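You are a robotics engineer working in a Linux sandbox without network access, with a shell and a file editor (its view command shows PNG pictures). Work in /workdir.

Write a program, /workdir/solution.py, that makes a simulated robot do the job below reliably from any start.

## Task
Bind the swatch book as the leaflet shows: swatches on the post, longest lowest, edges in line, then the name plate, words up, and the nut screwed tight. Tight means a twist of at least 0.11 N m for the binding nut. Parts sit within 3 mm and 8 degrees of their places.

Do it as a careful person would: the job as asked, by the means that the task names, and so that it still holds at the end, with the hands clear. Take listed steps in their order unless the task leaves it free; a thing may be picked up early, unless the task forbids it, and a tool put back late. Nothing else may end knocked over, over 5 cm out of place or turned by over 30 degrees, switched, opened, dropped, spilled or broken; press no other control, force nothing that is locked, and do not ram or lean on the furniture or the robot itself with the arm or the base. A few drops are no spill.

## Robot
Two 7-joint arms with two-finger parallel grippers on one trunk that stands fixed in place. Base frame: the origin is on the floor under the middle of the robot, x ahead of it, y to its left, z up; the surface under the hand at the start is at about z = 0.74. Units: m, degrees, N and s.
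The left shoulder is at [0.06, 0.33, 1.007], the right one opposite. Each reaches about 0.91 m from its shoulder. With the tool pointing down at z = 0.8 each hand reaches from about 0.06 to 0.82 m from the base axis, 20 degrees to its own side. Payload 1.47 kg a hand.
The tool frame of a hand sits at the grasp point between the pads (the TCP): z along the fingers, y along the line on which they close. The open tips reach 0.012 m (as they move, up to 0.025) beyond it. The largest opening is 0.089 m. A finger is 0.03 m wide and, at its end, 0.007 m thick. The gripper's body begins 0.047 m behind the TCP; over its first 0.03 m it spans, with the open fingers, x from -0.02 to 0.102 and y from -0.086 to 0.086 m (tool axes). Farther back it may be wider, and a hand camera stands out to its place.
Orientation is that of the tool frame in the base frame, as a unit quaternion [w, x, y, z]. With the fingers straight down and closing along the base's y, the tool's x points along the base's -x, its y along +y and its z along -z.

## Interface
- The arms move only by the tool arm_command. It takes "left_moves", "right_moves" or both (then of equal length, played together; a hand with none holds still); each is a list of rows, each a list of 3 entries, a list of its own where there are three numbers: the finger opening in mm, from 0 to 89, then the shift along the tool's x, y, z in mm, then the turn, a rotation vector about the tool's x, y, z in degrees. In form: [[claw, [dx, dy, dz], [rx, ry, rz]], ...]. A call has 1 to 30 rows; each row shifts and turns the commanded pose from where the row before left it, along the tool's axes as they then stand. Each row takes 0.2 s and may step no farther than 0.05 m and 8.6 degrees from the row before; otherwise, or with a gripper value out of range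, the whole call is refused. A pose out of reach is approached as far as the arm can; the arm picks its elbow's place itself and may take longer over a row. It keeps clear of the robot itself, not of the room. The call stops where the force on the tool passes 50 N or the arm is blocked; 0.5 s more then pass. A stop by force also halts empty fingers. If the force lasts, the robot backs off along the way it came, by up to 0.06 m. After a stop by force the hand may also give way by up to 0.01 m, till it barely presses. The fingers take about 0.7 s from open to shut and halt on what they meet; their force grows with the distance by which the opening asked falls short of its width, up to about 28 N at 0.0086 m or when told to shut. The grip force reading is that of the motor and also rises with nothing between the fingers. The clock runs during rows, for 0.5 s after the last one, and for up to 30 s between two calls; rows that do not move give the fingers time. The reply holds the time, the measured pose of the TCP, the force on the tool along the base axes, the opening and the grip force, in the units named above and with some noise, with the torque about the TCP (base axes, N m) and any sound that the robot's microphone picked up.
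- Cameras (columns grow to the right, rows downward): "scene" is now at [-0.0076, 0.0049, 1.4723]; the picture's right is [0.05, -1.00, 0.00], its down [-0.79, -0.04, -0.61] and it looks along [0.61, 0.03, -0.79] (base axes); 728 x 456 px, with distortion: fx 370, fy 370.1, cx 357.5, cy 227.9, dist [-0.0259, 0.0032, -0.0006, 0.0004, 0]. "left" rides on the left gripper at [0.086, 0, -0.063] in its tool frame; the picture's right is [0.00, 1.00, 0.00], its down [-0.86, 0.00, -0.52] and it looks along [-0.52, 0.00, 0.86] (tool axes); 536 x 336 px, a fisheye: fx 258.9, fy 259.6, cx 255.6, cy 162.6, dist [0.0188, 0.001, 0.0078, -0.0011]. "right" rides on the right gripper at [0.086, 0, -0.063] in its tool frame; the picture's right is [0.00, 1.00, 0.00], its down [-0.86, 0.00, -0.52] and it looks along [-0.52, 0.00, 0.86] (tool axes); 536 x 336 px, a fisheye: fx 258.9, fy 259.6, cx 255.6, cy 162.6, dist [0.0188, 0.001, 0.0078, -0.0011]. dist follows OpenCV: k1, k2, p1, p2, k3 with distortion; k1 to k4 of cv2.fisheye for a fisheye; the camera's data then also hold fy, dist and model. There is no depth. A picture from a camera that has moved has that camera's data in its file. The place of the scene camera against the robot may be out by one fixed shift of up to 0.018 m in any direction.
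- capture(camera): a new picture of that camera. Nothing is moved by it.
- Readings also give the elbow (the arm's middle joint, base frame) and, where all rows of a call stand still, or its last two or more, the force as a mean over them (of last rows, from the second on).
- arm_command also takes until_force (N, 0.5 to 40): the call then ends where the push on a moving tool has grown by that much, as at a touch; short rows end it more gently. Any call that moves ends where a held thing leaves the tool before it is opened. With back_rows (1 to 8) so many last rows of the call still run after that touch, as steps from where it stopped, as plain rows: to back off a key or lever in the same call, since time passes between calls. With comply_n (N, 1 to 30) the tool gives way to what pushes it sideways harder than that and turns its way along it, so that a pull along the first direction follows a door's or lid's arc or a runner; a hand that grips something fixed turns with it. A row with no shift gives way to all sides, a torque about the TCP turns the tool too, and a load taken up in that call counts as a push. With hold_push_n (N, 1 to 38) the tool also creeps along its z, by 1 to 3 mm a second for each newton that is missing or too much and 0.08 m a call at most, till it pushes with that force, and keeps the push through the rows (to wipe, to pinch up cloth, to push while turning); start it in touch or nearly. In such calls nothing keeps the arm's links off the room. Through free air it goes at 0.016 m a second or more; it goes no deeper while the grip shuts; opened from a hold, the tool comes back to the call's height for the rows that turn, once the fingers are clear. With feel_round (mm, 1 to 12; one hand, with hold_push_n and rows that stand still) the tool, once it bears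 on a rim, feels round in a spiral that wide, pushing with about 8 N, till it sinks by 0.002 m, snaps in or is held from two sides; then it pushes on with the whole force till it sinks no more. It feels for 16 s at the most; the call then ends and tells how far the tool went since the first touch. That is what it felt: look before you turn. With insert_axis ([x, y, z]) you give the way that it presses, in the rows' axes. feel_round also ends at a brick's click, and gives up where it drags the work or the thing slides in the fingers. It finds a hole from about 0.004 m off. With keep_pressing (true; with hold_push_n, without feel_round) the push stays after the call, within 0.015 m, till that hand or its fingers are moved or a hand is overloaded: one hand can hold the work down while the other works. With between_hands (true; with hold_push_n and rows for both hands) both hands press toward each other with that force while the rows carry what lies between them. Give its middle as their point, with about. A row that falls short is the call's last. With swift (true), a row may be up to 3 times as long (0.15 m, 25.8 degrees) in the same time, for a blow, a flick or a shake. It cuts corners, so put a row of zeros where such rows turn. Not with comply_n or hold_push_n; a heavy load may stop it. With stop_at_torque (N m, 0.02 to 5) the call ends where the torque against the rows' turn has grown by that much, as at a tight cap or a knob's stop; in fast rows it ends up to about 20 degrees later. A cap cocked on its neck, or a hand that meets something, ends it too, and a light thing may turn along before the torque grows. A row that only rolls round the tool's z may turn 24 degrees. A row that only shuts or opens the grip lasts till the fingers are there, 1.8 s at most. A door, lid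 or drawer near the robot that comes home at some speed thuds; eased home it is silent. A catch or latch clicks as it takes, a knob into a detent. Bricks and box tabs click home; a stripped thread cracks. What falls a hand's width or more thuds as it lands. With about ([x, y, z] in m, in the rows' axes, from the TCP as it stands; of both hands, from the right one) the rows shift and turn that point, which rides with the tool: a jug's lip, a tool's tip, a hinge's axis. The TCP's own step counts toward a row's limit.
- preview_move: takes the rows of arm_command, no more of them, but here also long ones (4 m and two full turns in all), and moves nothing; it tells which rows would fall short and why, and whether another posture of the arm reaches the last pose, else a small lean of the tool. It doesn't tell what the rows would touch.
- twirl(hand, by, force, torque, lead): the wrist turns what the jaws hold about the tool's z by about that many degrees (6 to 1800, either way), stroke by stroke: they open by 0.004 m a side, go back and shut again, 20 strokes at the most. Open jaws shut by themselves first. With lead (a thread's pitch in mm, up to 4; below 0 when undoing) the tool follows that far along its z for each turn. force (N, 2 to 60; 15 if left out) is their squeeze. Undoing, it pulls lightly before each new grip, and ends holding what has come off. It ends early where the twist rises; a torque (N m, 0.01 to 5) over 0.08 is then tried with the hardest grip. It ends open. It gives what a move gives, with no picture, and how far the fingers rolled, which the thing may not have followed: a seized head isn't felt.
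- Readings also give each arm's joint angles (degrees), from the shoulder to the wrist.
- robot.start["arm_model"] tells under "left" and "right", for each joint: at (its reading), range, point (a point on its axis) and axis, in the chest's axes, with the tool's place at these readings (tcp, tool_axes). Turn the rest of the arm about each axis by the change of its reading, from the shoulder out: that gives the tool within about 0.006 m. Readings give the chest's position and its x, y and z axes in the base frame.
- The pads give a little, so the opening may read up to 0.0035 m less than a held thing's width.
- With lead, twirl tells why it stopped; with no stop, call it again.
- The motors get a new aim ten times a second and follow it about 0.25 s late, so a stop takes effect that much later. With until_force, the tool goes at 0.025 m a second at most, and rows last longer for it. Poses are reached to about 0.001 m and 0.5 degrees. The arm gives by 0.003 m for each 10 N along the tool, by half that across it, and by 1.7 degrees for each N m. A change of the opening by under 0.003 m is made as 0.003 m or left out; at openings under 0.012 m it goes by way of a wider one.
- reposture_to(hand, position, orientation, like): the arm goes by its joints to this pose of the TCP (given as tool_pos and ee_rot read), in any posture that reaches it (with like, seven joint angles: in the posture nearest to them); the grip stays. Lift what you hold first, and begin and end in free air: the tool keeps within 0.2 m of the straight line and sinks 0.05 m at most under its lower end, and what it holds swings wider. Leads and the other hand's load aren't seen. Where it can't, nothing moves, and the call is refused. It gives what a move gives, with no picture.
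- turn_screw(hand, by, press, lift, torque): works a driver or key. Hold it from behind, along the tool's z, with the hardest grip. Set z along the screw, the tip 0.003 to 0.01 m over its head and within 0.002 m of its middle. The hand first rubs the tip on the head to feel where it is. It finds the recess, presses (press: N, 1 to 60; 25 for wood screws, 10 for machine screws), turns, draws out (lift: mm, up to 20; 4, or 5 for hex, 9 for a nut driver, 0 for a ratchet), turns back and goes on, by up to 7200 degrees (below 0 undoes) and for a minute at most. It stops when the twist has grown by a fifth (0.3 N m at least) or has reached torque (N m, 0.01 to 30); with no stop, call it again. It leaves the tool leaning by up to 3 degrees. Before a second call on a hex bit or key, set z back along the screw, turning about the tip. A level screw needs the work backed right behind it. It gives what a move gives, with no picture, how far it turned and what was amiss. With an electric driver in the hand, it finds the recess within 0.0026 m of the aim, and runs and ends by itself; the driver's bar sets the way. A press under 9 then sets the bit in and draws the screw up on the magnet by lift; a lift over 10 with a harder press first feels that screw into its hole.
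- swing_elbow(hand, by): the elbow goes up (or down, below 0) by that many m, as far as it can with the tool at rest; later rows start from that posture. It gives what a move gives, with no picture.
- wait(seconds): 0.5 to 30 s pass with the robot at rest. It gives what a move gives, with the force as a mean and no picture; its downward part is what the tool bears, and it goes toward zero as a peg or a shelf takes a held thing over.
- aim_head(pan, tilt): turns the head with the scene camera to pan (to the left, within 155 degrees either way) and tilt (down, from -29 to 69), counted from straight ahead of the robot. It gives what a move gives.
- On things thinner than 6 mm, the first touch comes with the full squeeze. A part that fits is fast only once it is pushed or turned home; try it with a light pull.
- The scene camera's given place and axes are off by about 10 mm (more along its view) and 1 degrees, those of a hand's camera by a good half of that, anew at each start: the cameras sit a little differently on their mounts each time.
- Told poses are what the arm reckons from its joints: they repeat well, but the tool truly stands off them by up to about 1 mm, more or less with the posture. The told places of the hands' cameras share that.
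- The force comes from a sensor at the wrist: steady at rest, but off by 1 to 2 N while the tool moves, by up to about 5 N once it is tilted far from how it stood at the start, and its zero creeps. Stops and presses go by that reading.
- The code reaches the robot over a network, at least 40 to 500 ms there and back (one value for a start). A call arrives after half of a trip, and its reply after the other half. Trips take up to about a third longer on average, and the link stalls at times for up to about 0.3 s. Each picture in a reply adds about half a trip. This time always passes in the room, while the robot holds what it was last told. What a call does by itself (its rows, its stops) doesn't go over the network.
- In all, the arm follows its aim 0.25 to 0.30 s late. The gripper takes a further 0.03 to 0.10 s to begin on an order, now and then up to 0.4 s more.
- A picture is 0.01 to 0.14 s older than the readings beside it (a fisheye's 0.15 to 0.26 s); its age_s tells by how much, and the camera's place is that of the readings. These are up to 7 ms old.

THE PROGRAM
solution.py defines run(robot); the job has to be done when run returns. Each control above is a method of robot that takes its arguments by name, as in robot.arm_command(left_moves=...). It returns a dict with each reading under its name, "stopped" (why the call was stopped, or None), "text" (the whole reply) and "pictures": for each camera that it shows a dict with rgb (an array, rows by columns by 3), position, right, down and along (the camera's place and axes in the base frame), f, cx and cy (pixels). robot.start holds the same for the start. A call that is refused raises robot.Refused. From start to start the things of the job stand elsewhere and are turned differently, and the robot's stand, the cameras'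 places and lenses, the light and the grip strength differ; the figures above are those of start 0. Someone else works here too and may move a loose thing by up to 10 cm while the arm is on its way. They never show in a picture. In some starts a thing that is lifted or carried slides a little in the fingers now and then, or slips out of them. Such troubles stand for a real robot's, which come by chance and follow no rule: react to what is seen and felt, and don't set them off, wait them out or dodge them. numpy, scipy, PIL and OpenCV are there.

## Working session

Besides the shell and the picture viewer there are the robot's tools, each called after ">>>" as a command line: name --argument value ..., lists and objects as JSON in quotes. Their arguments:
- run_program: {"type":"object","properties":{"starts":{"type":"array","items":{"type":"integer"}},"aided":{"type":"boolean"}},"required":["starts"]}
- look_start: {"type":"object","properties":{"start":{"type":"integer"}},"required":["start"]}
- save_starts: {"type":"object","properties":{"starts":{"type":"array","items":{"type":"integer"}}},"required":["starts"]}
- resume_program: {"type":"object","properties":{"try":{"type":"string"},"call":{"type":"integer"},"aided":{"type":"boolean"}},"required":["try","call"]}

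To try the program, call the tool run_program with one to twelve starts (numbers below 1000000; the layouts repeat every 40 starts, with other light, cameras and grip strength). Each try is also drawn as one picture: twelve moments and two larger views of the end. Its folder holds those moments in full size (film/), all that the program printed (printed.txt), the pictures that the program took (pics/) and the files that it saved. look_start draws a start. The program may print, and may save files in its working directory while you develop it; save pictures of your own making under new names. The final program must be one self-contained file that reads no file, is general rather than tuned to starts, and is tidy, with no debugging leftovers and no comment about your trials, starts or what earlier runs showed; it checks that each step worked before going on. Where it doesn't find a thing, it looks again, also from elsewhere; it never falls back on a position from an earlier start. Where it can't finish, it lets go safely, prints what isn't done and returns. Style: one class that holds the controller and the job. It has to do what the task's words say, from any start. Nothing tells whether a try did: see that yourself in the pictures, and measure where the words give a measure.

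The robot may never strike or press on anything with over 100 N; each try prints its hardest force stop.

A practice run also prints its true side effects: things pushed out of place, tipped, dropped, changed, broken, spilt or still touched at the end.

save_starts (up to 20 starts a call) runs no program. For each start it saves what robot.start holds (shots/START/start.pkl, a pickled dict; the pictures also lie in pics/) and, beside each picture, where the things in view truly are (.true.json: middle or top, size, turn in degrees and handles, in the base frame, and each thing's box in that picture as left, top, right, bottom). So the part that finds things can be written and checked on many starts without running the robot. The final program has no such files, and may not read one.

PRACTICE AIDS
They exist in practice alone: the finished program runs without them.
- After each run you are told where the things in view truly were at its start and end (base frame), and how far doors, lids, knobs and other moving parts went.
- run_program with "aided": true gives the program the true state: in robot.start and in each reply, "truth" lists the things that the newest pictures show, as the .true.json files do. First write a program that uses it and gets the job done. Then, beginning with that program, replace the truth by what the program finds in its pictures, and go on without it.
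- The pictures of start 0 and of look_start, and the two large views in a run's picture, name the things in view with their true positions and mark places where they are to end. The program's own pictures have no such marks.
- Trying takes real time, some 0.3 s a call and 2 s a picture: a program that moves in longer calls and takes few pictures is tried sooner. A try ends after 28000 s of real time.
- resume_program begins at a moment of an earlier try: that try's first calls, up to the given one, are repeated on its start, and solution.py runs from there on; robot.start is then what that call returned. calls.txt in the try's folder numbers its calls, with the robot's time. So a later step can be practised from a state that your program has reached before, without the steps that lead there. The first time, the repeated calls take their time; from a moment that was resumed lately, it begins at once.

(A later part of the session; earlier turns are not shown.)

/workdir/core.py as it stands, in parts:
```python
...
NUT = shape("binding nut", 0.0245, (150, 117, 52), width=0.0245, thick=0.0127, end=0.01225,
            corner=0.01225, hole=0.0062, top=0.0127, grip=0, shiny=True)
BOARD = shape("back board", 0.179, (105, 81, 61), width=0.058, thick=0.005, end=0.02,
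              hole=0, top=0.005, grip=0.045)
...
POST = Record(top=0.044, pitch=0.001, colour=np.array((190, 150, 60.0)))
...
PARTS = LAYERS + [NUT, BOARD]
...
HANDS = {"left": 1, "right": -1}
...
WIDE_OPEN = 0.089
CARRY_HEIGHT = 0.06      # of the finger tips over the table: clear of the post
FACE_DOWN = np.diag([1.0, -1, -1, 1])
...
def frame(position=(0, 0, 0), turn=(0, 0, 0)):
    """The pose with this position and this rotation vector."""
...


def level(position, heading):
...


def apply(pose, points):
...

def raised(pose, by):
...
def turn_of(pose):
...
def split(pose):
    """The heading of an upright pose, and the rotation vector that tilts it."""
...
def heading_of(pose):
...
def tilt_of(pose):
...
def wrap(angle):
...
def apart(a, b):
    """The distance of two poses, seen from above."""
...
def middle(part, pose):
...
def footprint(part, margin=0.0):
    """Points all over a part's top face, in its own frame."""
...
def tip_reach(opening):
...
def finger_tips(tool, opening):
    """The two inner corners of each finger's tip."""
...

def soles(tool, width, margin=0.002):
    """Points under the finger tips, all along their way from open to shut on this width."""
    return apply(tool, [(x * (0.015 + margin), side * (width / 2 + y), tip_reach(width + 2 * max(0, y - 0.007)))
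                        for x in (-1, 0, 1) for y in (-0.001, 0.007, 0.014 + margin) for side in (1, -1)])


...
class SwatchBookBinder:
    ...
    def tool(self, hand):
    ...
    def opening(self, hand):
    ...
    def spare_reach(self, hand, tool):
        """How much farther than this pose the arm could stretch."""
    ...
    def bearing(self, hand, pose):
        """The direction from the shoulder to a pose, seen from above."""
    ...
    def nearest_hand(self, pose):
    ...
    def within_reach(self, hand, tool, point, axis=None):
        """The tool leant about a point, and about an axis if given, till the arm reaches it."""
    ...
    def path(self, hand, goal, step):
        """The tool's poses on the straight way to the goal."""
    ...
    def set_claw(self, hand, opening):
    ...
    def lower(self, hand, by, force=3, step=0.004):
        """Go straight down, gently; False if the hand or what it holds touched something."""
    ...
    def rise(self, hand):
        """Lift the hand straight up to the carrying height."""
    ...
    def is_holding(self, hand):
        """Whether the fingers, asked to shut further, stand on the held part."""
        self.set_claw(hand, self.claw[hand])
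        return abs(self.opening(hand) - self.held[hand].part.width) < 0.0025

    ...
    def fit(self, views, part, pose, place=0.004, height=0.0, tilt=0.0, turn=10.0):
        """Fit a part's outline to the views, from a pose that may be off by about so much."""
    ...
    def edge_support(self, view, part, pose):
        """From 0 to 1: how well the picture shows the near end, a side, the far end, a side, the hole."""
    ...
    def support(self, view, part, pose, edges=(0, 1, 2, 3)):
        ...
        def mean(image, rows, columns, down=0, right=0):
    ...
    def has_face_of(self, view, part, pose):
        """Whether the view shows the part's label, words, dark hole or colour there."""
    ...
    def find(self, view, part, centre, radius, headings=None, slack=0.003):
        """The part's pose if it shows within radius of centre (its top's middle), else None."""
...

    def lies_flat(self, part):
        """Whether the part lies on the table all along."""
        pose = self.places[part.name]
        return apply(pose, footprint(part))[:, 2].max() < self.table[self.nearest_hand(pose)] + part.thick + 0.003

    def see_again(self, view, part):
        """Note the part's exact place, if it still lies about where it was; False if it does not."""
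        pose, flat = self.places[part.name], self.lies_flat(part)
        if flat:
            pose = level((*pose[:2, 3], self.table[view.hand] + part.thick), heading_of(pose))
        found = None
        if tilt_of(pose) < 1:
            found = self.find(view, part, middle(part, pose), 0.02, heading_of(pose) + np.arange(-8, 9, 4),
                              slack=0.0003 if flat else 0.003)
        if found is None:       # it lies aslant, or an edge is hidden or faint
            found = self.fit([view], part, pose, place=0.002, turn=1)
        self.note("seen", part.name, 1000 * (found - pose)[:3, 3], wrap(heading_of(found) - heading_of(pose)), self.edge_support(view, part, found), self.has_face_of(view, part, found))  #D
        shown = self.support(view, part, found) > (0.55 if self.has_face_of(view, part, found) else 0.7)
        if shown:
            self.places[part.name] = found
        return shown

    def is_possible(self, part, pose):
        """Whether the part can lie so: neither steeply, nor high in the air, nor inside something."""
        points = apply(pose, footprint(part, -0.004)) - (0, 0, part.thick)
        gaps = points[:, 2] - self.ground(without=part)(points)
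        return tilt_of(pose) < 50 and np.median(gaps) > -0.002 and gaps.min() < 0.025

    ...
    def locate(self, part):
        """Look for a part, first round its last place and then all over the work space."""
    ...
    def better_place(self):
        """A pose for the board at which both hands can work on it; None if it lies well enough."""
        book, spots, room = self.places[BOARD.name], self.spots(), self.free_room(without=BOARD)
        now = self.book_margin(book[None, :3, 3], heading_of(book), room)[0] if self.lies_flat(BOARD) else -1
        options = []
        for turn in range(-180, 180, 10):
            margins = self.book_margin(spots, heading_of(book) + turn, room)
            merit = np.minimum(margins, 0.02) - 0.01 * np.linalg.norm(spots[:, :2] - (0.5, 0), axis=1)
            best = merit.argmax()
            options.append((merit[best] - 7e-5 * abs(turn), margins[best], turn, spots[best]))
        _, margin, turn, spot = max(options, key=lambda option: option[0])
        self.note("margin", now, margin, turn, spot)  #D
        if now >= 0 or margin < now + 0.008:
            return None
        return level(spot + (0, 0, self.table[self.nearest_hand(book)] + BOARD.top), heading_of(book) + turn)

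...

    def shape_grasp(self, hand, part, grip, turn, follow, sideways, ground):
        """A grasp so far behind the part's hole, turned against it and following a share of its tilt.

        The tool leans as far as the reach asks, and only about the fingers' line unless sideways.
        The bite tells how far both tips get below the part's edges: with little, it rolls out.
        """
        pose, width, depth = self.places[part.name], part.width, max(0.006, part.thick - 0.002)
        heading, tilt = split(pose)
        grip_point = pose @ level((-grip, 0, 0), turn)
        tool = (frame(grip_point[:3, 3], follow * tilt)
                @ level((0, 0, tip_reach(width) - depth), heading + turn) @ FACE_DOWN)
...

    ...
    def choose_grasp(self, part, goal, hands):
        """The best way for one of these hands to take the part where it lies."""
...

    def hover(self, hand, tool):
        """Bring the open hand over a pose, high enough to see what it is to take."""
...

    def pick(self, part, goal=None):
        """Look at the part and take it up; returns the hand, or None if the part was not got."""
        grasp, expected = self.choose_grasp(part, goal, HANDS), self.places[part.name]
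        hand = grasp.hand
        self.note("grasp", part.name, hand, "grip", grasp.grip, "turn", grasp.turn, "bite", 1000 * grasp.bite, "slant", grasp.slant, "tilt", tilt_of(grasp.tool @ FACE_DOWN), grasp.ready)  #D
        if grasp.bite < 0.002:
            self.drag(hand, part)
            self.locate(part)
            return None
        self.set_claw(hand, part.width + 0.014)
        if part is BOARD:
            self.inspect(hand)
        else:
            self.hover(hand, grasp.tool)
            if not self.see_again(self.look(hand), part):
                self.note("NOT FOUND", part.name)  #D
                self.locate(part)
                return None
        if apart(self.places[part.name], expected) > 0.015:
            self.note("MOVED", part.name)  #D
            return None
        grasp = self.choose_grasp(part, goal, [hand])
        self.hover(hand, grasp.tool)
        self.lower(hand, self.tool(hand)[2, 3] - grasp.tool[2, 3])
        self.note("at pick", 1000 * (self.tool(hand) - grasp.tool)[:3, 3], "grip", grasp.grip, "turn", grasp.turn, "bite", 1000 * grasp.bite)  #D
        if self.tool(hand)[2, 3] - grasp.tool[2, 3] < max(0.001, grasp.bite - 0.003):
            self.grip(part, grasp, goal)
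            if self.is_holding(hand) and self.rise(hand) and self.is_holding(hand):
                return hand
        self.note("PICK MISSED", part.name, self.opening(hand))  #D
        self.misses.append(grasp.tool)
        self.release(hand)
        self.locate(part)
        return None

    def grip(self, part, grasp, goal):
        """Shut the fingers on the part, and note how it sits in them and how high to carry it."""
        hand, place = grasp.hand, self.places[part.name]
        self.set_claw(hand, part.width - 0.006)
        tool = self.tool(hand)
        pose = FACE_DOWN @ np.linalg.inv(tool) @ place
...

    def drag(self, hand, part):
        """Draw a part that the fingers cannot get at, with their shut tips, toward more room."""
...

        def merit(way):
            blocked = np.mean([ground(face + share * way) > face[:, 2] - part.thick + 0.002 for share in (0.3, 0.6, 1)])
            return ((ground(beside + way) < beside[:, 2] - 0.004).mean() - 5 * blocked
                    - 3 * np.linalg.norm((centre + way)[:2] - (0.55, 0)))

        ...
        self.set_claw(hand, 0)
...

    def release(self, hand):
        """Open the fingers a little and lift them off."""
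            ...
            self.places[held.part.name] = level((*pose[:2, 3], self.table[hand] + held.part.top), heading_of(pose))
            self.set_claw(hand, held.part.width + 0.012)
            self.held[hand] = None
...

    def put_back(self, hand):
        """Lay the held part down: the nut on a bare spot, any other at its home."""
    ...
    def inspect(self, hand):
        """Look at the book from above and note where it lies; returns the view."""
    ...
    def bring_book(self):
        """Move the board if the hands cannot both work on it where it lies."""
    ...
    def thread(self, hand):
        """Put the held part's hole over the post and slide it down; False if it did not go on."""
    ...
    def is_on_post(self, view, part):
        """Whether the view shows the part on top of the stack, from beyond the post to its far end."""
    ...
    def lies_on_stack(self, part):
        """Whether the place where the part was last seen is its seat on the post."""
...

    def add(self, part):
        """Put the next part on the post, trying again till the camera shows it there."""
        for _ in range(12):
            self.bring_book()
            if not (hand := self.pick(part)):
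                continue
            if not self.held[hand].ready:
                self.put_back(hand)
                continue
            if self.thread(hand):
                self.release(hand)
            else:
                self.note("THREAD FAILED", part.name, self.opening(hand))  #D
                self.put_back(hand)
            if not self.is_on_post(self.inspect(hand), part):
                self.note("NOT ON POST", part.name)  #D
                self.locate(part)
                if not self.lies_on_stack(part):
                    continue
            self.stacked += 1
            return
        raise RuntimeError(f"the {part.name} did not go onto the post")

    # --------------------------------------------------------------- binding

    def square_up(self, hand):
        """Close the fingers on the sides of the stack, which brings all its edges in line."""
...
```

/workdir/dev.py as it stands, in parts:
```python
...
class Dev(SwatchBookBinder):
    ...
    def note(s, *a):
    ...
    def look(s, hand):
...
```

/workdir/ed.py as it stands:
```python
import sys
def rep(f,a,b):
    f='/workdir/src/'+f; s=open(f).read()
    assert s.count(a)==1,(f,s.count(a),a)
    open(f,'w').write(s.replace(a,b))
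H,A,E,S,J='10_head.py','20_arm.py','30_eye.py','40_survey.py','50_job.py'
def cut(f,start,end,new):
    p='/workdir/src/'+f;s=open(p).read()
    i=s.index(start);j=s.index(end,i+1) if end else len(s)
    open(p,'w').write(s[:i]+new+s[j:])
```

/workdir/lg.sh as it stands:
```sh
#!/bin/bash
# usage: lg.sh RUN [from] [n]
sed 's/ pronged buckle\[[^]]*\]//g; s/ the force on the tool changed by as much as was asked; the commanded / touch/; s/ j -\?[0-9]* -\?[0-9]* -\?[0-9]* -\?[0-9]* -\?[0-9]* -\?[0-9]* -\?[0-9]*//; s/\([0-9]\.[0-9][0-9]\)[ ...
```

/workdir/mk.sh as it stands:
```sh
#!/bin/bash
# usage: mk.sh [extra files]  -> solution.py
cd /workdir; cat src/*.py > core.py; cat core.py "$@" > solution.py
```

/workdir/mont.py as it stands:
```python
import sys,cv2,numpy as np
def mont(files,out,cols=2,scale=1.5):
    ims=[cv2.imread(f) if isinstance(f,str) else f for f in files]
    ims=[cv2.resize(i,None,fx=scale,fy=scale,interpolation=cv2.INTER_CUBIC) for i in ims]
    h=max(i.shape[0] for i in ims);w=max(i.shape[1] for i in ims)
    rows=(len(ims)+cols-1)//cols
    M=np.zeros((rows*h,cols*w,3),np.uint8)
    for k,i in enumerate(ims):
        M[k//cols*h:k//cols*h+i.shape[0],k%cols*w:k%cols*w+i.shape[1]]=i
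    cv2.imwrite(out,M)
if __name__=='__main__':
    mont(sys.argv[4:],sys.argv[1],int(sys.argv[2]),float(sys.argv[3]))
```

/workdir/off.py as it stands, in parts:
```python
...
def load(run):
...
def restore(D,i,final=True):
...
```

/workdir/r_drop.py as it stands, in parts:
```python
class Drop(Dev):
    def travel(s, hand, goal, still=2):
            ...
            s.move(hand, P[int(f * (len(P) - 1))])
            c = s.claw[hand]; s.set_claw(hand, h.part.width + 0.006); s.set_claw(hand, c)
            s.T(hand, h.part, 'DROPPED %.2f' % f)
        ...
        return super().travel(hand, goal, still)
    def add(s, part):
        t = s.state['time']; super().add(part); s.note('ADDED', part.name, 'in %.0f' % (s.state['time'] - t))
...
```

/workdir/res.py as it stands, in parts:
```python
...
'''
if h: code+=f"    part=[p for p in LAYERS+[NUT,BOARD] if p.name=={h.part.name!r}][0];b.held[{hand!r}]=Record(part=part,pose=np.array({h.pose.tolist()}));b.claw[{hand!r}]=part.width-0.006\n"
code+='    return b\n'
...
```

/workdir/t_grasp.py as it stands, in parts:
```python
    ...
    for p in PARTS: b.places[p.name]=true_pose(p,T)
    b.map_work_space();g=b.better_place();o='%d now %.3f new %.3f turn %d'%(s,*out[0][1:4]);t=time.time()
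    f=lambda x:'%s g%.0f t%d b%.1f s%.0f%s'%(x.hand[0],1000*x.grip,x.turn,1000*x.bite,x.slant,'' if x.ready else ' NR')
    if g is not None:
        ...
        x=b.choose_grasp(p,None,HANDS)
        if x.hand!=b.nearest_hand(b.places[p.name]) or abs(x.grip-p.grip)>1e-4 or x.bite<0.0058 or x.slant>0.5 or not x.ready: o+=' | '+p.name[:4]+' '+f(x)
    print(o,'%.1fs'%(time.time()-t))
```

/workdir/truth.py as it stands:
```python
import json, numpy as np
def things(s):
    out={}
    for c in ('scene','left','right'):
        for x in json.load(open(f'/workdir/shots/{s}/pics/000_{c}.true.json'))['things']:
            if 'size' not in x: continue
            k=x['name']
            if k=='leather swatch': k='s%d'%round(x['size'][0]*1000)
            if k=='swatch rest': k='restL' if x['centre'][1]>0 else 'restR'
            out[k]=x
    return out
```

View /workdir/v/a.png

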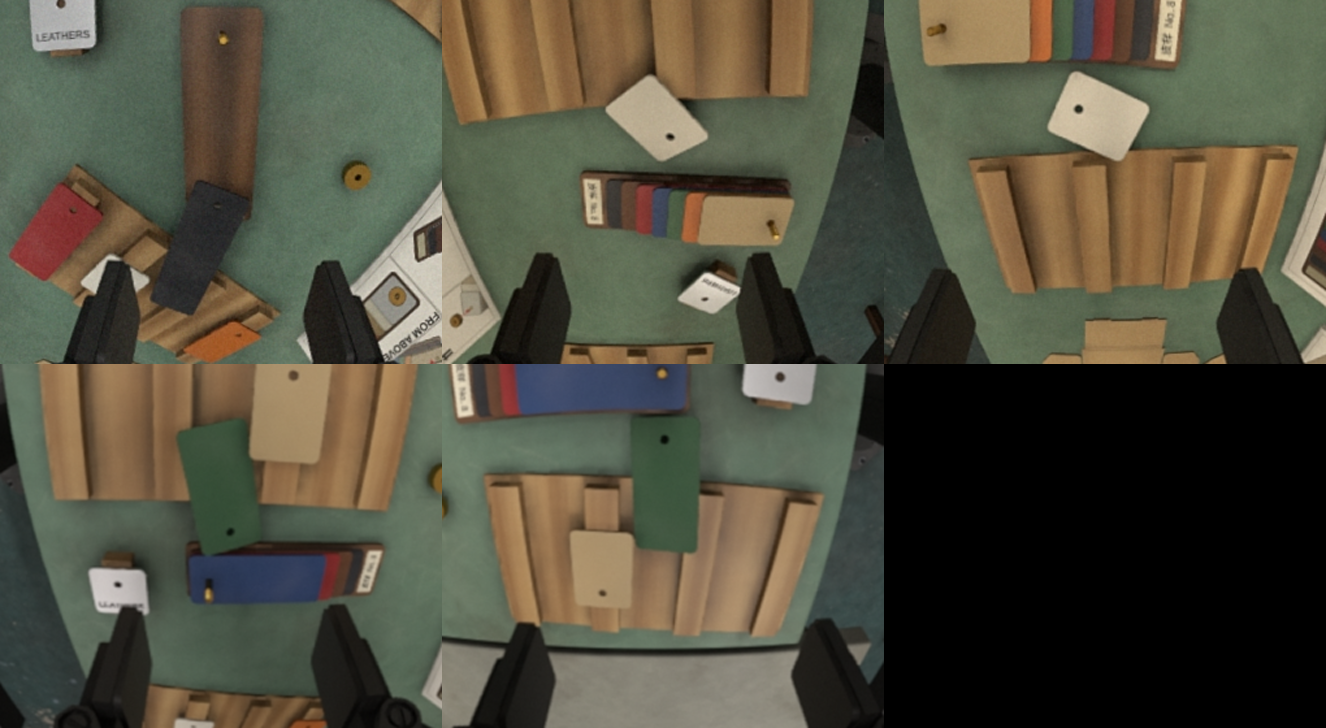

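```bash
cd /workdir && export OMP_NUM_THREADS=1 OPENBLAS_NUM_THREADS=1; W=170 ./lg.sh 029_start25 159 900 | grep "DROPPED\|grasp\|MISSED\|DRAG\|stop .* lower  touch F.*xx" | cut -c1-130 | awk '$1<420 || $1>930'; cat > t_hard.py <<'EOF'
from off import *
import time
def cases(runs):
    for run in runs:
        D=load(run);sh=D['shots'];last=None
        for i,x in enumerate(sh[:-1]):
            if 'confirm' in x['tag'] and 'confirm' in sh[i-1]['tag'] and 'confirm' not in sh[i+1]['tag']:
                b,v=restore(D,i+1)
                for k in ('fixtures','area','far','homes'): setattr(b,k,D['me'][k])
                ch=[p for p in PARTS if not np.allclose(b.places[p.name],x['places'][p.name])]
                if ch: yield run,i+1,b,ch[0],ch[0] is not last;last=ch[0]
f=lambda x:'%s g%.0f t%d b%.1f s%.0f tl%.0f%s'%(x.hand[0],1000*x.grip,x.turn,1000*x.bite,x.slant,tilt_of(x.tool@FACE_DOWN),'' if x.ready else ' NR')
if __name__=='__main__':
    for run,i,b,p,first in cases(sys.argv[1:]):
        if not first: continue
        t=time.time();g=b.choose_grasp(p,None,HANDS);q=b.places[p.name]
        print(run[4:],i,p.name[:6],'tilt',np.round(turn_of(np.linalg.inv(level((0,0,0),heading_of(q)))@q)[:2]),f(g),'%.1fs'%(time.time()-t))
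EOF
./mk.sh; python3 t_hard.py 029_start{8,25,39} | awk '{print}' > v/before.txt; cat v/before.txt
```

```text
159 DROPPED 0.84 back board tcp [598.8 -50.9 788.5] F [-0.5, 0.2, 0.4] w 0.0521 0.1 [([572, -54, 771], -164.0, 21)]
182 grasp back board right grip 0.045 turn 0 bite 4.6331 slant 20.7913 tilt 0.0 True
207 grasp black swatch right grip 0.025 turn 0 bite 6.0 slant 0.0 tilt 0.0 True
228 DROPPED 0.11 black swatch tcp [ 676.8 -281.7  822.6] F [0.2, -0.1, -0.1] w 0.0435 0.1 [([674, -317, 757], -90.0, 18)]
247 grasp black swatch right grip 0.015 turn 0 bite 4.5067 slant 0.0 tilt 18.5036 True
267 grasp black swatch right grip 0.005 turn 180 bite -6.5607 slant 7.9748 tilt 7.9748 False
267 DRAG black swatch [ 3.47 19.7   0.  ]
297 grasp black swatch right grip 0.015 turn 0 bite 0.7286 slant 0.0 tilt 18.7422 True
297 DRAG black swatch [-6.95 39.39  0.  ]
328 grasp black swatch right grip 0.015 turn 0 bite 4.8955 slant 0.0 tilt 20.8591 True
365 grasp brown swatch left grip 0.025 turn 0 bite 6.0 slant 0.0 tilt 0.0 True
389 grasp brown swatch left grip 0.025 turn 0 bite 6.0 slant 0.0 tilt 0.3476 True
412 DROPPED 0.44 brown swatch tcp [559.2  50.3 822.9] F [0.0, 0.2, 0.7] w 0.0435 0.1 [([544, 26, 757], -122.0, 8)]
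939 DROPPED 0.67 white swatch tcp [ 581.6 -148.5  822.4] F [0.2, -0.4, -0.7] w 0.0441 0.0 [([594, -150, 752], -144.0, 26)]
957 grasp white swatch right grip 0.025 turn 0 bite 0.7935 slant 0.0 tilt 23.0552 True
957 DRAG white swatch [20.   34.64  0.  ]
987 grasp white swatch right grip 0.005 turn 0 bite 5.5705 slant 22.8366 tilt 0.0 False
1007 grasp white swatch right grip 0.005 turn 0 bite 3.6904 slant 0.0 tilt 0.325 False
1032 grasp white swatch right grip 0.025 turn 0 bite 6.0 slant 0.0 tilt 0.0 True
1071 grasp name plate right grip 0.015 turn 0 bite 6.0 slant 0.0 tilt 0.0 True
1090 DROPPED 0.12 name plate tcp [ 546.9 -115.4  822.8] F [0.1, -0.1, -0.3] w 0.0445 0.1 [([560, -109, 753], -80.0, 26)]
1109 grasp name plate right grip 0.015 turn 0 bite 0.9353 slant 0.0 tilt 25.8389 True
1109 DRAG name plate [18.79  6.84  0.  ]
1138 grasp name plate right grip 0.015 turn 0 bite -12.1614 slant 0.0 tilt 0.0432 True
1138 DRAG name plate [40.  0.  0.]
1168 grasp name plate right grip 0.015 turn 0 bite 3.9388 slant 0.0 tilt 0.065 True
1205 grasp binding nut right grip 0 turn 15 bite 10.7 slant 0.0 tilt 0.0 True
1226 DROPPED 0.20 binding nut tcp [689.  -93.7 826.7] F [0.3, 0.2, -0.7] w 0.0184 0.1 [([689, -95, 746], 83.0, 0)]
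1244 grasp binding nut right grip 0 turn 15 bite 10.7 slant 0.0 tilt 1.6001 True
start8 21 black  tilt [-7. -1.] r g25 t0 b5.4 s0 tl7 0.2s
start8 29 brown  tilt [ 0. -0.] l g65 t0 b4.2 s0 tl0 NR 0.1s
start8 39 red sw tilt [3. 4.] r g25 t0 b3.3 s0 tl5 0.1s
start8 47 blue s tilt [ 1. -8.] l g25 t0 b6.0 s0 tl8 0.1s
start8 55 green  tilt [4. 2.] l g25 t0 b4.6 s0 tl4 0.1s
start8 67 orange tilt [-1. -0.] r g25 t0 b2.7 s0 tl1 0.0s
start8 75 tan sw tilt [-0. -0.] l g25 t0 b3.9 s0 tl0 0.0s
start8 83 white  tilt [21.  4.] r g25 t0 b2.7 s0 tl21 0.0s
start25 17 back b tilt [-21.   0.] r g45 t0 b4.6 s21 tl0 0.2s
start25 25 black  tilt [-18.  -3.] r g15 t0 b4.5 s0 tl19 0.3s
start25 42 brown  tilt [-0.  0.] l g25 t0 b6.0 s0 tl0 0.1s
start25 55 red sw tilt [-7. -0.] r g5 t0 b2.7 s7 tl0 NR 0.1s
start25 65 blue s tilt [ 1. -1.] r g15 t0 b4.8 s0 tl2 0.0s
start25 73 green  tilt [-1. -0.] r g25 t0 b2.9 s0 tl1 0.0s
start25 81 orange tilt [-1.  0.] r g25 t0 b2.9 s0 tl1 0.0s
start25 89 tan sw tilt [-0.  0.] r g25 t0 b3.6 s0 tl0 0.0s
start25 97 white  tilt [23. -0.] r g25 t0 b0.8 s0 tl23 0.1s
start25 113 name p tilt [26.  0.] r g15 t0 b0.9 s0 tl26 0.0s
start25 127 bindin tilt [ 2. -0.] r g0 t15 b10.7 s0 tl2 0.1s
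start39 21 black  tilt [1. 2.] r g25 t0 b6.0 s0 tl2 0.1s
start39 29 brown  tilt [7. 3.] l g15 t0 b4.9 s0 tl7 0.1s
start39 41 red sw tilt [-7. -3.] r g55 t180 b4.8 s0 tl8 NR 0.2s
start39 50 blue s tilt [-0.  2.] l g45 t0 b4.4 s0 tl2 0.0s
start39 58 green  tilt [-13.   3.] l g35 t0 b-8.1 s13 tl0 0.1s
```

```bash
cd /workdir && export OMP_NUM_THREADS=1 OPENBLAS_NUM_THREADS=1; W=190 ./lg.sh 029_start25 247 9; python3 - <<'EOF'
from ed import *
cut(J,'''    def shape_grasp(''','''    def hover(''','''    def shape_grasp(self, hand, part, hold, follow, sideways, ground):
        """A grasp at a hold (a pose on the part's top face) that follows a share of the part's tilt.

        The tool leans as far as the reach asks, and only about the fingers' line unless sideways.
        The bites tell how far the tips get below the part's edges: with little, it rolls out.
        """
        pose, depth = self.places[part.name] @ hold, max(0.006, part.thick - 0.002)
        width = part.width if abs(hold[0, 0]) > 0.5 else part.length
        heading, tilt = split(pose)
        tool = frame(pose[:3, 3], follow * tilt) @ level((0, 0, tip_reach(width) - depth), heading) @ FACE_DOWN
        tool = self.within_reach(hand, tool, pose[:3, 3], None if sideways else tool[:3, 1])
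        edges = apply(pose, [[(x, side * width / 2, 0) for x in (-0.015, 0.015)] for side in (-1, 1)])
        bites = np.sort((edges - finger_tips(tool, width))[..., 2]) @ (0.3, 0.7)
        lift = max(bites.min() - depth, (ground(soles(tool, width)) - soles(tool, width)[:, 2]).max())
        slant = tilt_of(FACE_DOWN @ np.linalg.inv(tool) @ pose)
        ready = slant < 2 if part is NUT else part is BOARD or (hold[0, 0] > 0.5 and -0.042 < hold[0, 3] < -0.012 and slant < 15)
        return Record(hand=hand, tool=raised(tool, lift), hold=hold, width=width, bites=bites - lift, slant=slant, ready=ready)

    def grasp_merit(self, part, grasp, goal, ground):
        """Bite counts most, then room and reach, at the goal too, and being ready for the post."""
        hand, tools = grasp.hand, [grasp.tool]
        if goal is not None:
            tools.append(goal @ np.linalg.inv(self.places[part.name]) @ grasp.tool)
        around = np.vstack([soles(tool, grasp.width, margin) for tool in tools for margin in (0.003, 0.009)])
        spare = min(self.spare_reach(hand, tool) for tool in tools)
        wrist = max(abs(wrap(heading_of(tool @ FACE_DOWN) - self.bearing(hand, tool))) for tool in tools)
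        missed = sum(np.allclose(grasp.tool, tool, atol=0.1) and apart(grasp.tool, tool) < 0.008 for tool in self.misses)
        return (10 * min(*grasp.bites, 0.004) + 4 * min(max(grasp.bites), 0.006)
                - 0.03 * (ground(around) > around[:, 2] + 0.002).mean()
                + min(0, spare) + 0.2 * min(0.03, spare) + 0.01 * spare + 0.006 * grasp.ready
                - 0.05 * np.linalg.norm(grasp.hold[:2, 3] + (part.grip, 0)) - 2e-4 * grasp.slant - 0.008 * missed
                - 0.1 * max(0, apply(grasp.tool, (0.06, 0, 0))[0] - self.far)
                - 1e-5 * wrist - 1e-4 * max(0, wrist - 150))

    def choose_grasp(self, part, goal, hands):
        """The best way for one of these hands to take the part where it lies."""
        ground, grasps = self.ground(without=part), []
        if part is NUT:
            holds = [level((0, 0, 0), turn) for turn in range(0, 360, 15)]
        else:
            xs = np.arange(0.01, part.end - part.length + 0.005, -0.005)
            holds = [level((x, 0, 0), turn) for x in xs for turn in (0, 180)]
            if part.length < WIDE_OPEN - 0.012:
                ys = np.arange(-0.02, 0.021, 0.005)
                holds += [level((part.end - part.length / 2, y, 0), turn) for y in ys for turn in (90, -90)]
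        follows = (1, 0.5, 0) if tilt_of(self.places[part.name]) > 3 else (1,)
        for hand, hold, follow, sideways in itertools.product(hands, holds, follows, (True, False)):
            with suppress(RuntimeError):
                grasps.append(self.shape_grasp(hand, part, hold, follow, sideways, ground))
        if not grasps:
            raise RuntimeError(f"the {part.name} is out of reach")
        return max(grasps, key=lambda grasp: self.grasp_merit(part, grasp, goal, ground))

''')
rep(H,'def soles(tool, width, margin=0.002):','def soles(tool, width, margin=0.0005):')
rep(H,'''for x in (-1, 0, 1) for y in (-0.001, 0.007, 0.014 + margin)''','''for x in (-1, 0, 1) for y in (0, 0.007, 0.013 + margin)''')
EOF
./mk.sh; sed -i "s/^f=lambda x:.*/f=lambda x:'%s at%s t%.0f b%s s%.0f tl%.0f%s'%(x.hand[0],np.round(1000*x.hold[:2,3]),heading_of(x.hold),np.round(1000*x.bites,1),x.slant,tilt_of(x.tool@FACE_DOWN),'' if x.ready else ' NR')/" t_hard.py;  python3 t_hard.py 029_start{8,25,39}
```

```text
247 look 24 right locate/confirm/look_at
247 confirm black swatch [ 673.82 -316.66  758.15] 89.7887 18.5036 [1.   0.89 0.82 1.  ] [1.   0.87 1.   0.93] [np.True_, np.True_] True
247 grasp black swatch right grip 0.015 turn 0 bite 4.5067 slant 0.0 tilt 18.5036 True
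252 look 25 right add/add/pick s154[668, -350, 754, -84, 16]
252 seen black swatch [-1.08 -1.06 -0.41] -0.6864 [0.   0.08 0.   0.3  0.26] True
252 NOT FOUND black swatch
258 look 26 right pick/locate/look_at
261 look 27 right locate/confirm/look_at
267 look 28 right locate/confirm/look_at
start8 21 black  tilt [-7. -1.] r at[-15.   0.] t0 b[5.7 5.7] s0 tl7 0.5s
start8 29 brown  tilt [ 0. -0.] l at[-65.   0.] t0 b[4.2 4.2] s0 tl0 NR 0.1s
start8 39 red sw tilt [3. 4.] r at[10.  0.] t180 b[6. 6.] s0 tl5 NR 0.3s
start8 47 blue s tilt [ 1. -8.] l at[-25.   0.] t0 b[6. 6.] s0 tl8 0.3s
start8 55 green  tilt [4. 2.] l at[-25.   0.] t0 b[5.2 6.7] s2 tl2 0.3s
start8 67 orange tilt [-1. -0.] r at[-55.   0.] t180 b[3.3 3.3] s0 tl1 NR 0.1s
start8 75 tan sw tilt [-0. -0.] l at[-25.   0.] t0 b[3.9 3.9] s0 tl0 0.2s
start8 83 white  tilt [21.  4.] r at[-16.  10.] t-90 b[6. 6.] s0 tl21 NR 0.3s
start25 17 back b tilt [-21.   0.] r at[-45.   0.] t0 b[25.3  4.7] s21 tl0 0.5s
start25 25 black  tilt [-18.  -3.] r at[-15.   0.] t0 b[13.7  6. ] s9 tl9 0.6s
start25 42 brown  tilt [-0.  0.] l at[-25.   0.] t0 b[6. 6.] s0 tl0 0.1s
start25 55 red sw tilt [-7. -0.] r at[-105.    0.] t0 b[6. 6.] s0 tl7 NR 0.3s
start25 65 blue s tilt [ 1. -1.] r at[-15.   0.] t0 b[4.8 4.8] s0 tl2 0.1s
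start25 73 green  tilt [-1. -0.] r at[5. 0.] t0 b[3.6 3.6] s0 tl1 NR 0.1s
start25 81 orange tilt [-1.  0.] r at[-40.   0.] t0 b[2.9 2.9] s0 tl1 0.1s
start25 89 tan sw tilt [-0.  0.] r at[-15.   0.] t0 b[3.7 3.7] s0 tl0 0.1s
start25 97 white  tilt [23. -0.] r at[-16.   0.] t-90 b[6. 6.] s0 tl23 NR 0.4s
start25 113 name p tilt [26.  0.] r at[-8. 20.] t-90 b[6.1 6. ] s13 tl13 NR 0.2s
start25 127 bindin tilt [ 2. -0.] r at[0. 0.] t15 b[10.7 10.7] s0 tl2 0.1s
start39 21 black  tilt [1. 2.] r at[-25.   0.] t0 b[6. 6.] s0 tl2 0.2s
start39 29 brown  tilt [7. 3.] l at[-20.   0.] t0 b[5.3 5.3] s0 tl7 0.4s
start39 41 red sw tilt [-7. -3.] r at[-75.   0.] t180 b[4.8 7.8] s4 tl4 NR 0.3s
start39 50 blue s tilt [-0.  2.] l at[-40.   0.] t0 b[4.3 4.3] s0 tl2 0.1s
start39 58 green  tilt [-13.   3.] l at[0. 0.] t0 b[0.9 0.9] s0 tl13 NR 0.3s
```

```bash
cd /workdir && export OMP_NUM_THREADS=1 OPENBLAS_NUM_THREADS=1; python3 - <<'EOF'
from ed import *
cut(J,'''    def pick(''','''    def drag(''','''    def pick(self, part, goal=None):
        """Look at the part and take it up; returns the hand, or None if the part was not got."""
        grasp, expected = self.choose_grasp(part, goal, HANDS), self.places[part.name]
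        hand = grasp.hand
        self.note("grasp", part.name, hand, "at", 1000 * grasp.hold[:2, 3], round(heading_of(grasp.hold)), "bites", 1000 * grasp.bites, "slant", round(grasp.slant), "tilt", round(tilt_of(grasp.tool @ FACE_DOWN)), grasp.ready)  #D
        if min(grasp.bites) < 0.0015 * len(self.misses):
            self.drag(hand, part)
            self.misses = []
            self.locate(part)
            return None
        self.set_claw(hand, grasp.width + 0.012)
        if part is BOARD:
            self.inspect(hand)
        else:
            self.hover(hand, grasp.tool)
            if not self.see_again(self.look(hand), part):
                self.note("NOT FOUND", part.name)  #D
                self.locate(part)
                return None
        if apart(self.places[part.name], expected) > 0.015:
            self.note("MOVED", part.name)  #D
            return None
        grasp = self.choose_grasp(part, goal, [hand])
        self.set_claw(hand, grasp.width + 0.012)
        self.hover(hand, grasp.tool)
        self.lower(hand, self.tool(hand)[2, 3] - grasp.tool[2, 3])
        self.note("at pick", 1000 * (self.tool(hand) - grasp.tool)[:3, 3], 1000 * grasp.hold[:2, 3], round(heading_of(grasp.hold)), "bites", 1000 * grasp.bites)  #D
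        if self.tool(hand)[2, 3] - grasp.tool[2, 3] < max(0.001, min(grasp.bites) - 0.003):
            self.grip(part, grasp, goal)
            if self.is_holding(hand) and self.rise(hand) and self.is_holding(hand):
                self.misses = []
                return hand
        self.note("PICK MISSED", part.name, self.opening(hand))  #D
        self.misses.append(grasp.tool)
        self.release(hand)
        self.locate(part)
        return None

    def grip(self, part, grasp, goal):
        """Shut the fingers on the part, and note how it sits in them and how high to carry it."""
        hand, place = grasp.hand, self.places[part.name]
        self.set_claw(hand, grasp.width - 0.006)
        tool = self.tool(hand)
        pose = FACE_DOWN @ np.linalg.inv(tool) @ place
        turn = 0 if part is NUT else -heading_of(grasp.hold)     # the fingers square the part
        pose = FACE_DOWN @ frame(pose[:3, 3], split(pose)[1]) @ level((0, 0, 0), turn)
        height = CARRY_HEIGHT
        if goal is not None:        # the board is carried no higher than its way asks
            way = [apply(step @ pose, footprint(part, 0.005))
                   for step in self.path(hand, goal @ np.linalg.inv(pose), 0.01)]
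            height = self.ground(without=part)(np.array(way)).max() - self.table[hand] + 0.007
        droop = tool[2, 3] - tip_reach(grasp.width) - apply(place, footprint(part))[:, 2].min() + part.thick
        self.held[hand] = Record(part=part, pose=pose, width=grasp.width, ready=grasp.ready,
                                 height=height + max(0, droop))
        self.note("gripped", part.name, self.opening(hand), self.state[hand + "_gripper_force"], 1000 * pose[:3, 3], self.state[hand + "_contact_force"], "height", self.held[hand].height)  #D

''')
rep(J,'''self.set_claw(hand, held.part.width + 0.012)''','''self.set_claw(hand, held.width + 0.012)''')
rep(A,'''self.held[hand].part.width) < 0.0025''','''self.held[hand].width) < 0.0025''')
rep(J,'''            return ((ground(beside + way) < beside[:, 2] - 0.004).mean() - 5 * blocked
                    - 3 * np.linalg.norm((centre + way)[:2] - (0.55, 0)))''','''            downhill = max(0, way @ pose[:3, 2] / np.linalg.norm(way))      # there the tips slide off
            return ((ground(beside + way) < beside[:, 2] - 0.004).mean() - 5 * blocked - downhill
                    - 3 * np.linalg.norm((centre + way)[:2] - (0.55, 0)))''')
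cut(J,'''    def add(''','''    # --------------------------------------------------------------- binding''','''    def add(self, part):
        """Put the next part on the post, trying again till the camera shows it there."""
        for _ in range(15):
            self.bring_book()
            if not (hand := self.pick(part)):
                continue
            if not self.held[hand].ready:
                self.put_back(hand)
                continue
            threaded = self.thread(hand)
            self.note("threaded" if threaded else "THREAD FAILED", part.name, self.opening(hand))  #D
            if not threaded and self.is_holding(hand):
                self.put_back(hand)
                self.inspect(hand)
                continue
            self.release(hand)
            if not (threaded and self.is_on_post(self.inspect(hand), part)):
                self.note("NOT ON POST", part.name)  #D
                self.locate(part)
                if not self.lies_on_stack(part):
                    continue
            self.stacked += 1
            return
        raise RuntimeError(f"the {part.name} did not go onto the post")

''')
cut(S,'''    def lies_flat(''','''    def is_possible(''','''    def lies_flat(self, part, pose):
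        """Whether a part at this pose lies on the table all along."""
        return apply(pose, footprint(part))[:, 2].max() < self.table[self.nearest_hand(pose)] + part.thick + 0.003

    def note_place(self, hand, part, pose):
        """Keep a part's pose. The table's felt height is surer than a seen one."""
        if self.lies_flat(part, pose):
            pose = level((*pose[:2, 3], self.table[hand] + part.thick), heading_of(pose))
        self.places[part.name] = pose

    def see_again(self, view, part):
        """Note the part's exact place, if it still lies about where it was; False if it does not."""
        self.note_place(view.hand, part, self.places[part.name])
        pose, found = self.places[part.name], None
        if tilt_of(pose) < 1:
            found = self.find(view, part, middle(part, pose), 0.02, heading_of(pose) + np.arange(-8, 9, 4),
                              slack=0.0003 if self.lies_flat(part, pose) else 0.003)
        if found is None:       # it lies aslant, or an edge is hidden or faint
            found = self.fit([view], part, pose, place=0.002, turn=1)
        self.note("seen", part.name, 1000 * (found - pose)[:3, 3], wrap(heading_of(found) - heading_of(pose)), self.edge_support(view, part, found), self.has_face_of(view, part, found))  #D
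        shown = self.support(view, part, found) > 0.55 and (part is BOARD or self.has_face_of(view, part, found))
        if shown:
            self.note_place(view.hand, part, found)
        return shown

''')
rep(S,'''        if shown:
            self.places[part.name] = pose
''','''        if shown:
            self.note_place(hand, part, pose)
''')
rep(S,'''if self.lies_flat(BOARD) else -1''','''if self.lies_flat(BOARD, book) else -1''')
EOF
sed -i 's/b.held\[{hand!r}\]=Record(part=part,pose=/b.held[{hand!r}]=Record(part=part,width={h.width},ready=True,height={h.height},pose=/' res.py
sed -i 's/h.part.width + 0.006/h.width + 0.006/' r_drop.py
grep -h "seen" runs/028*/dev.txt runs/029*/dev.txt | grep -v "back board" | grep False | cut -c1-150; ./mk.sh dev.py r_drop.py
```

```text
(no output)
```

```bash
cd /workdir && export OMP_NUM_THREADS=1 OPENBLAS_NUM_THREADS=1; python3 - <<'EOF'
from ed import *
rep(S,'''> 0.55 and (part is BOARD or self.has_face_of(view, part, found))''','''> (0.55 if part is BOARD or self.has_face_of(view, part, found) else 0.8)''')
EOF
./mk.sh; python3 - <<'EOF'
s=open('/workdir/t_grasp.py').read()
s=s.replace("""f=lambda x:'%s g%.0f t%d b%.1f s%.0f%s'%(x.hand[0],1000*x.grip,x.turn,1000*x.bite,x.slant,'' if x.ready else ' NR')""","""f=lambda x:'%s g%.0f t%.0f b%.1f s%.0f%s'%(x.hand[0],-1000*x.hold[0,3],heading_of(x.hold),1000*min(x.bites),x.slant,'' if x.ready else ' NR')""")
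s=s.replace("x.hand!=b.nearest_hand(b.places[p.name]) or abs(x.grip-p.grip)>1e-4 or x.bite<0.0058","abs(-x.hold[0,3]-p.grip)>1e-4 or min(x.bites)<0.0058").replace("o='%d now %.3f new %.3f turn %d'%(s,*out[0][1:4])","o='%d t%d'%(s,out[0][3])").replace("print(o,'%.1fs'%(time.time()-t))","print(o,end=' ;; ')")
open('/workdir/t_grasp.py','w').write(s)
EOF
python3 t_grasp.py | sed 's/ b5.8 s0//g; s/ | nut . g-\?0 t-\?[0-9]* b10.7 s0//g'; ./mk.sh dev.py r_drop.py
```

```text
0 t0 ;; 1 t30 r g45 t0 h6 ;; 2 t20 l g45 t180 h6 | nut l g-0 t15 b10.7 s1 ;; 3 t0 l g65 t0 h27 | nut l g-0 t45 b8.6 s0 | oran r g25 t0 b6.0 s6 ;; 4 t0 r g45 t0 h6 ;; 5 t50 l g65 t180 h6 | blue l g25 t0 b6.0 s2 | oran r g25 t0 b6.0 s6 ;; 6 t-20 ;; 7 t-20 l g-10 t180 h6 ;; 8 t80 l g25 t180 h27 | blue l g25 t0 b6.0 s3 ;; 9 t0 l g45 t180 h6 ;; 10 t-10 r g45 t0 h6 | blue l g25 t0 b6.0 s1 | oran r g25 t0 b6.0 s4 ;; 11 t10 r g45 t0 h6 ;; 12 t-30 l g45 t180 h6 ;; 13 t-40 l g45 t180 h6 ;; 14 t0 r g45 t0 h6 ;; 15 t-50 r g45 t180 h6 | nut l g-0 t-90 b8.6 s0 ;; 16 t30 r g60 t0 h6 ;; 17 t40 r g45 t180 h6 ;; 18 t100 l g45 t180 h6 ;; 19 t0 l g45 t180 h6 | nut l g-0 t15 b10.7 s5 NR ;; 20 t0 ;; 21 t20 ;; 22 t80 r g45 t180 h27 | nut l g-0 t120 b8.7 s11 NR ;; 23 t-10 r g45 t180 h6 | blue l g15 t0 b6.0 s0 ;; 24 t20 ;; 25 t-80 r g45 t0 h27 ;; 26 t10 l g45 t180 h6 ;; 27 t-10 r g45 t180 h6 | blue l g15 t0 b6.0 s0 ;; 28 t-20 ;; 29 t-10 r g45 t180 h6 ;; 30 t30 r g-10 t180 h27 ;; 31 t-20 l g45 t180 h6 ;; 32 t-10 r g45 t180 h6 | nut r g-0 t-120 b7.0 s13 NR ;; 33 t0 l g-0 t180 h6 ;; 34 t0 ;; 35 t0 l g45 t180 h6 | nut r g-0 t180 b7.7 s0 | blue l g25 t0 b5.8 s9 | oran r g20 t0 b6.0 s2 ;; 36 t-30 l g50 t0 h6 | nut l g-0 t15 b9.0 s13 NR | oran r g25 t0 b6.0 s2 ;; 37 t10 r g45 t180 h6 ;; 38 t0 l g45 t180 h6 ;; 39 t10 r g45 t180 h6 | nut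 l g-0 t0 b5.1 s8 NR ;; 
```

```bash
cd /workdir && python3 - <<'EOF'
from ed import *
rep(J,'''- 0.05 * np.linalg.norm(grasp.hold''','''- 0.07 * np.linalg.norm(grasp.hold''')
EOF
./mk.sh dev.py r_drop.py
```

```text
(no output)
```

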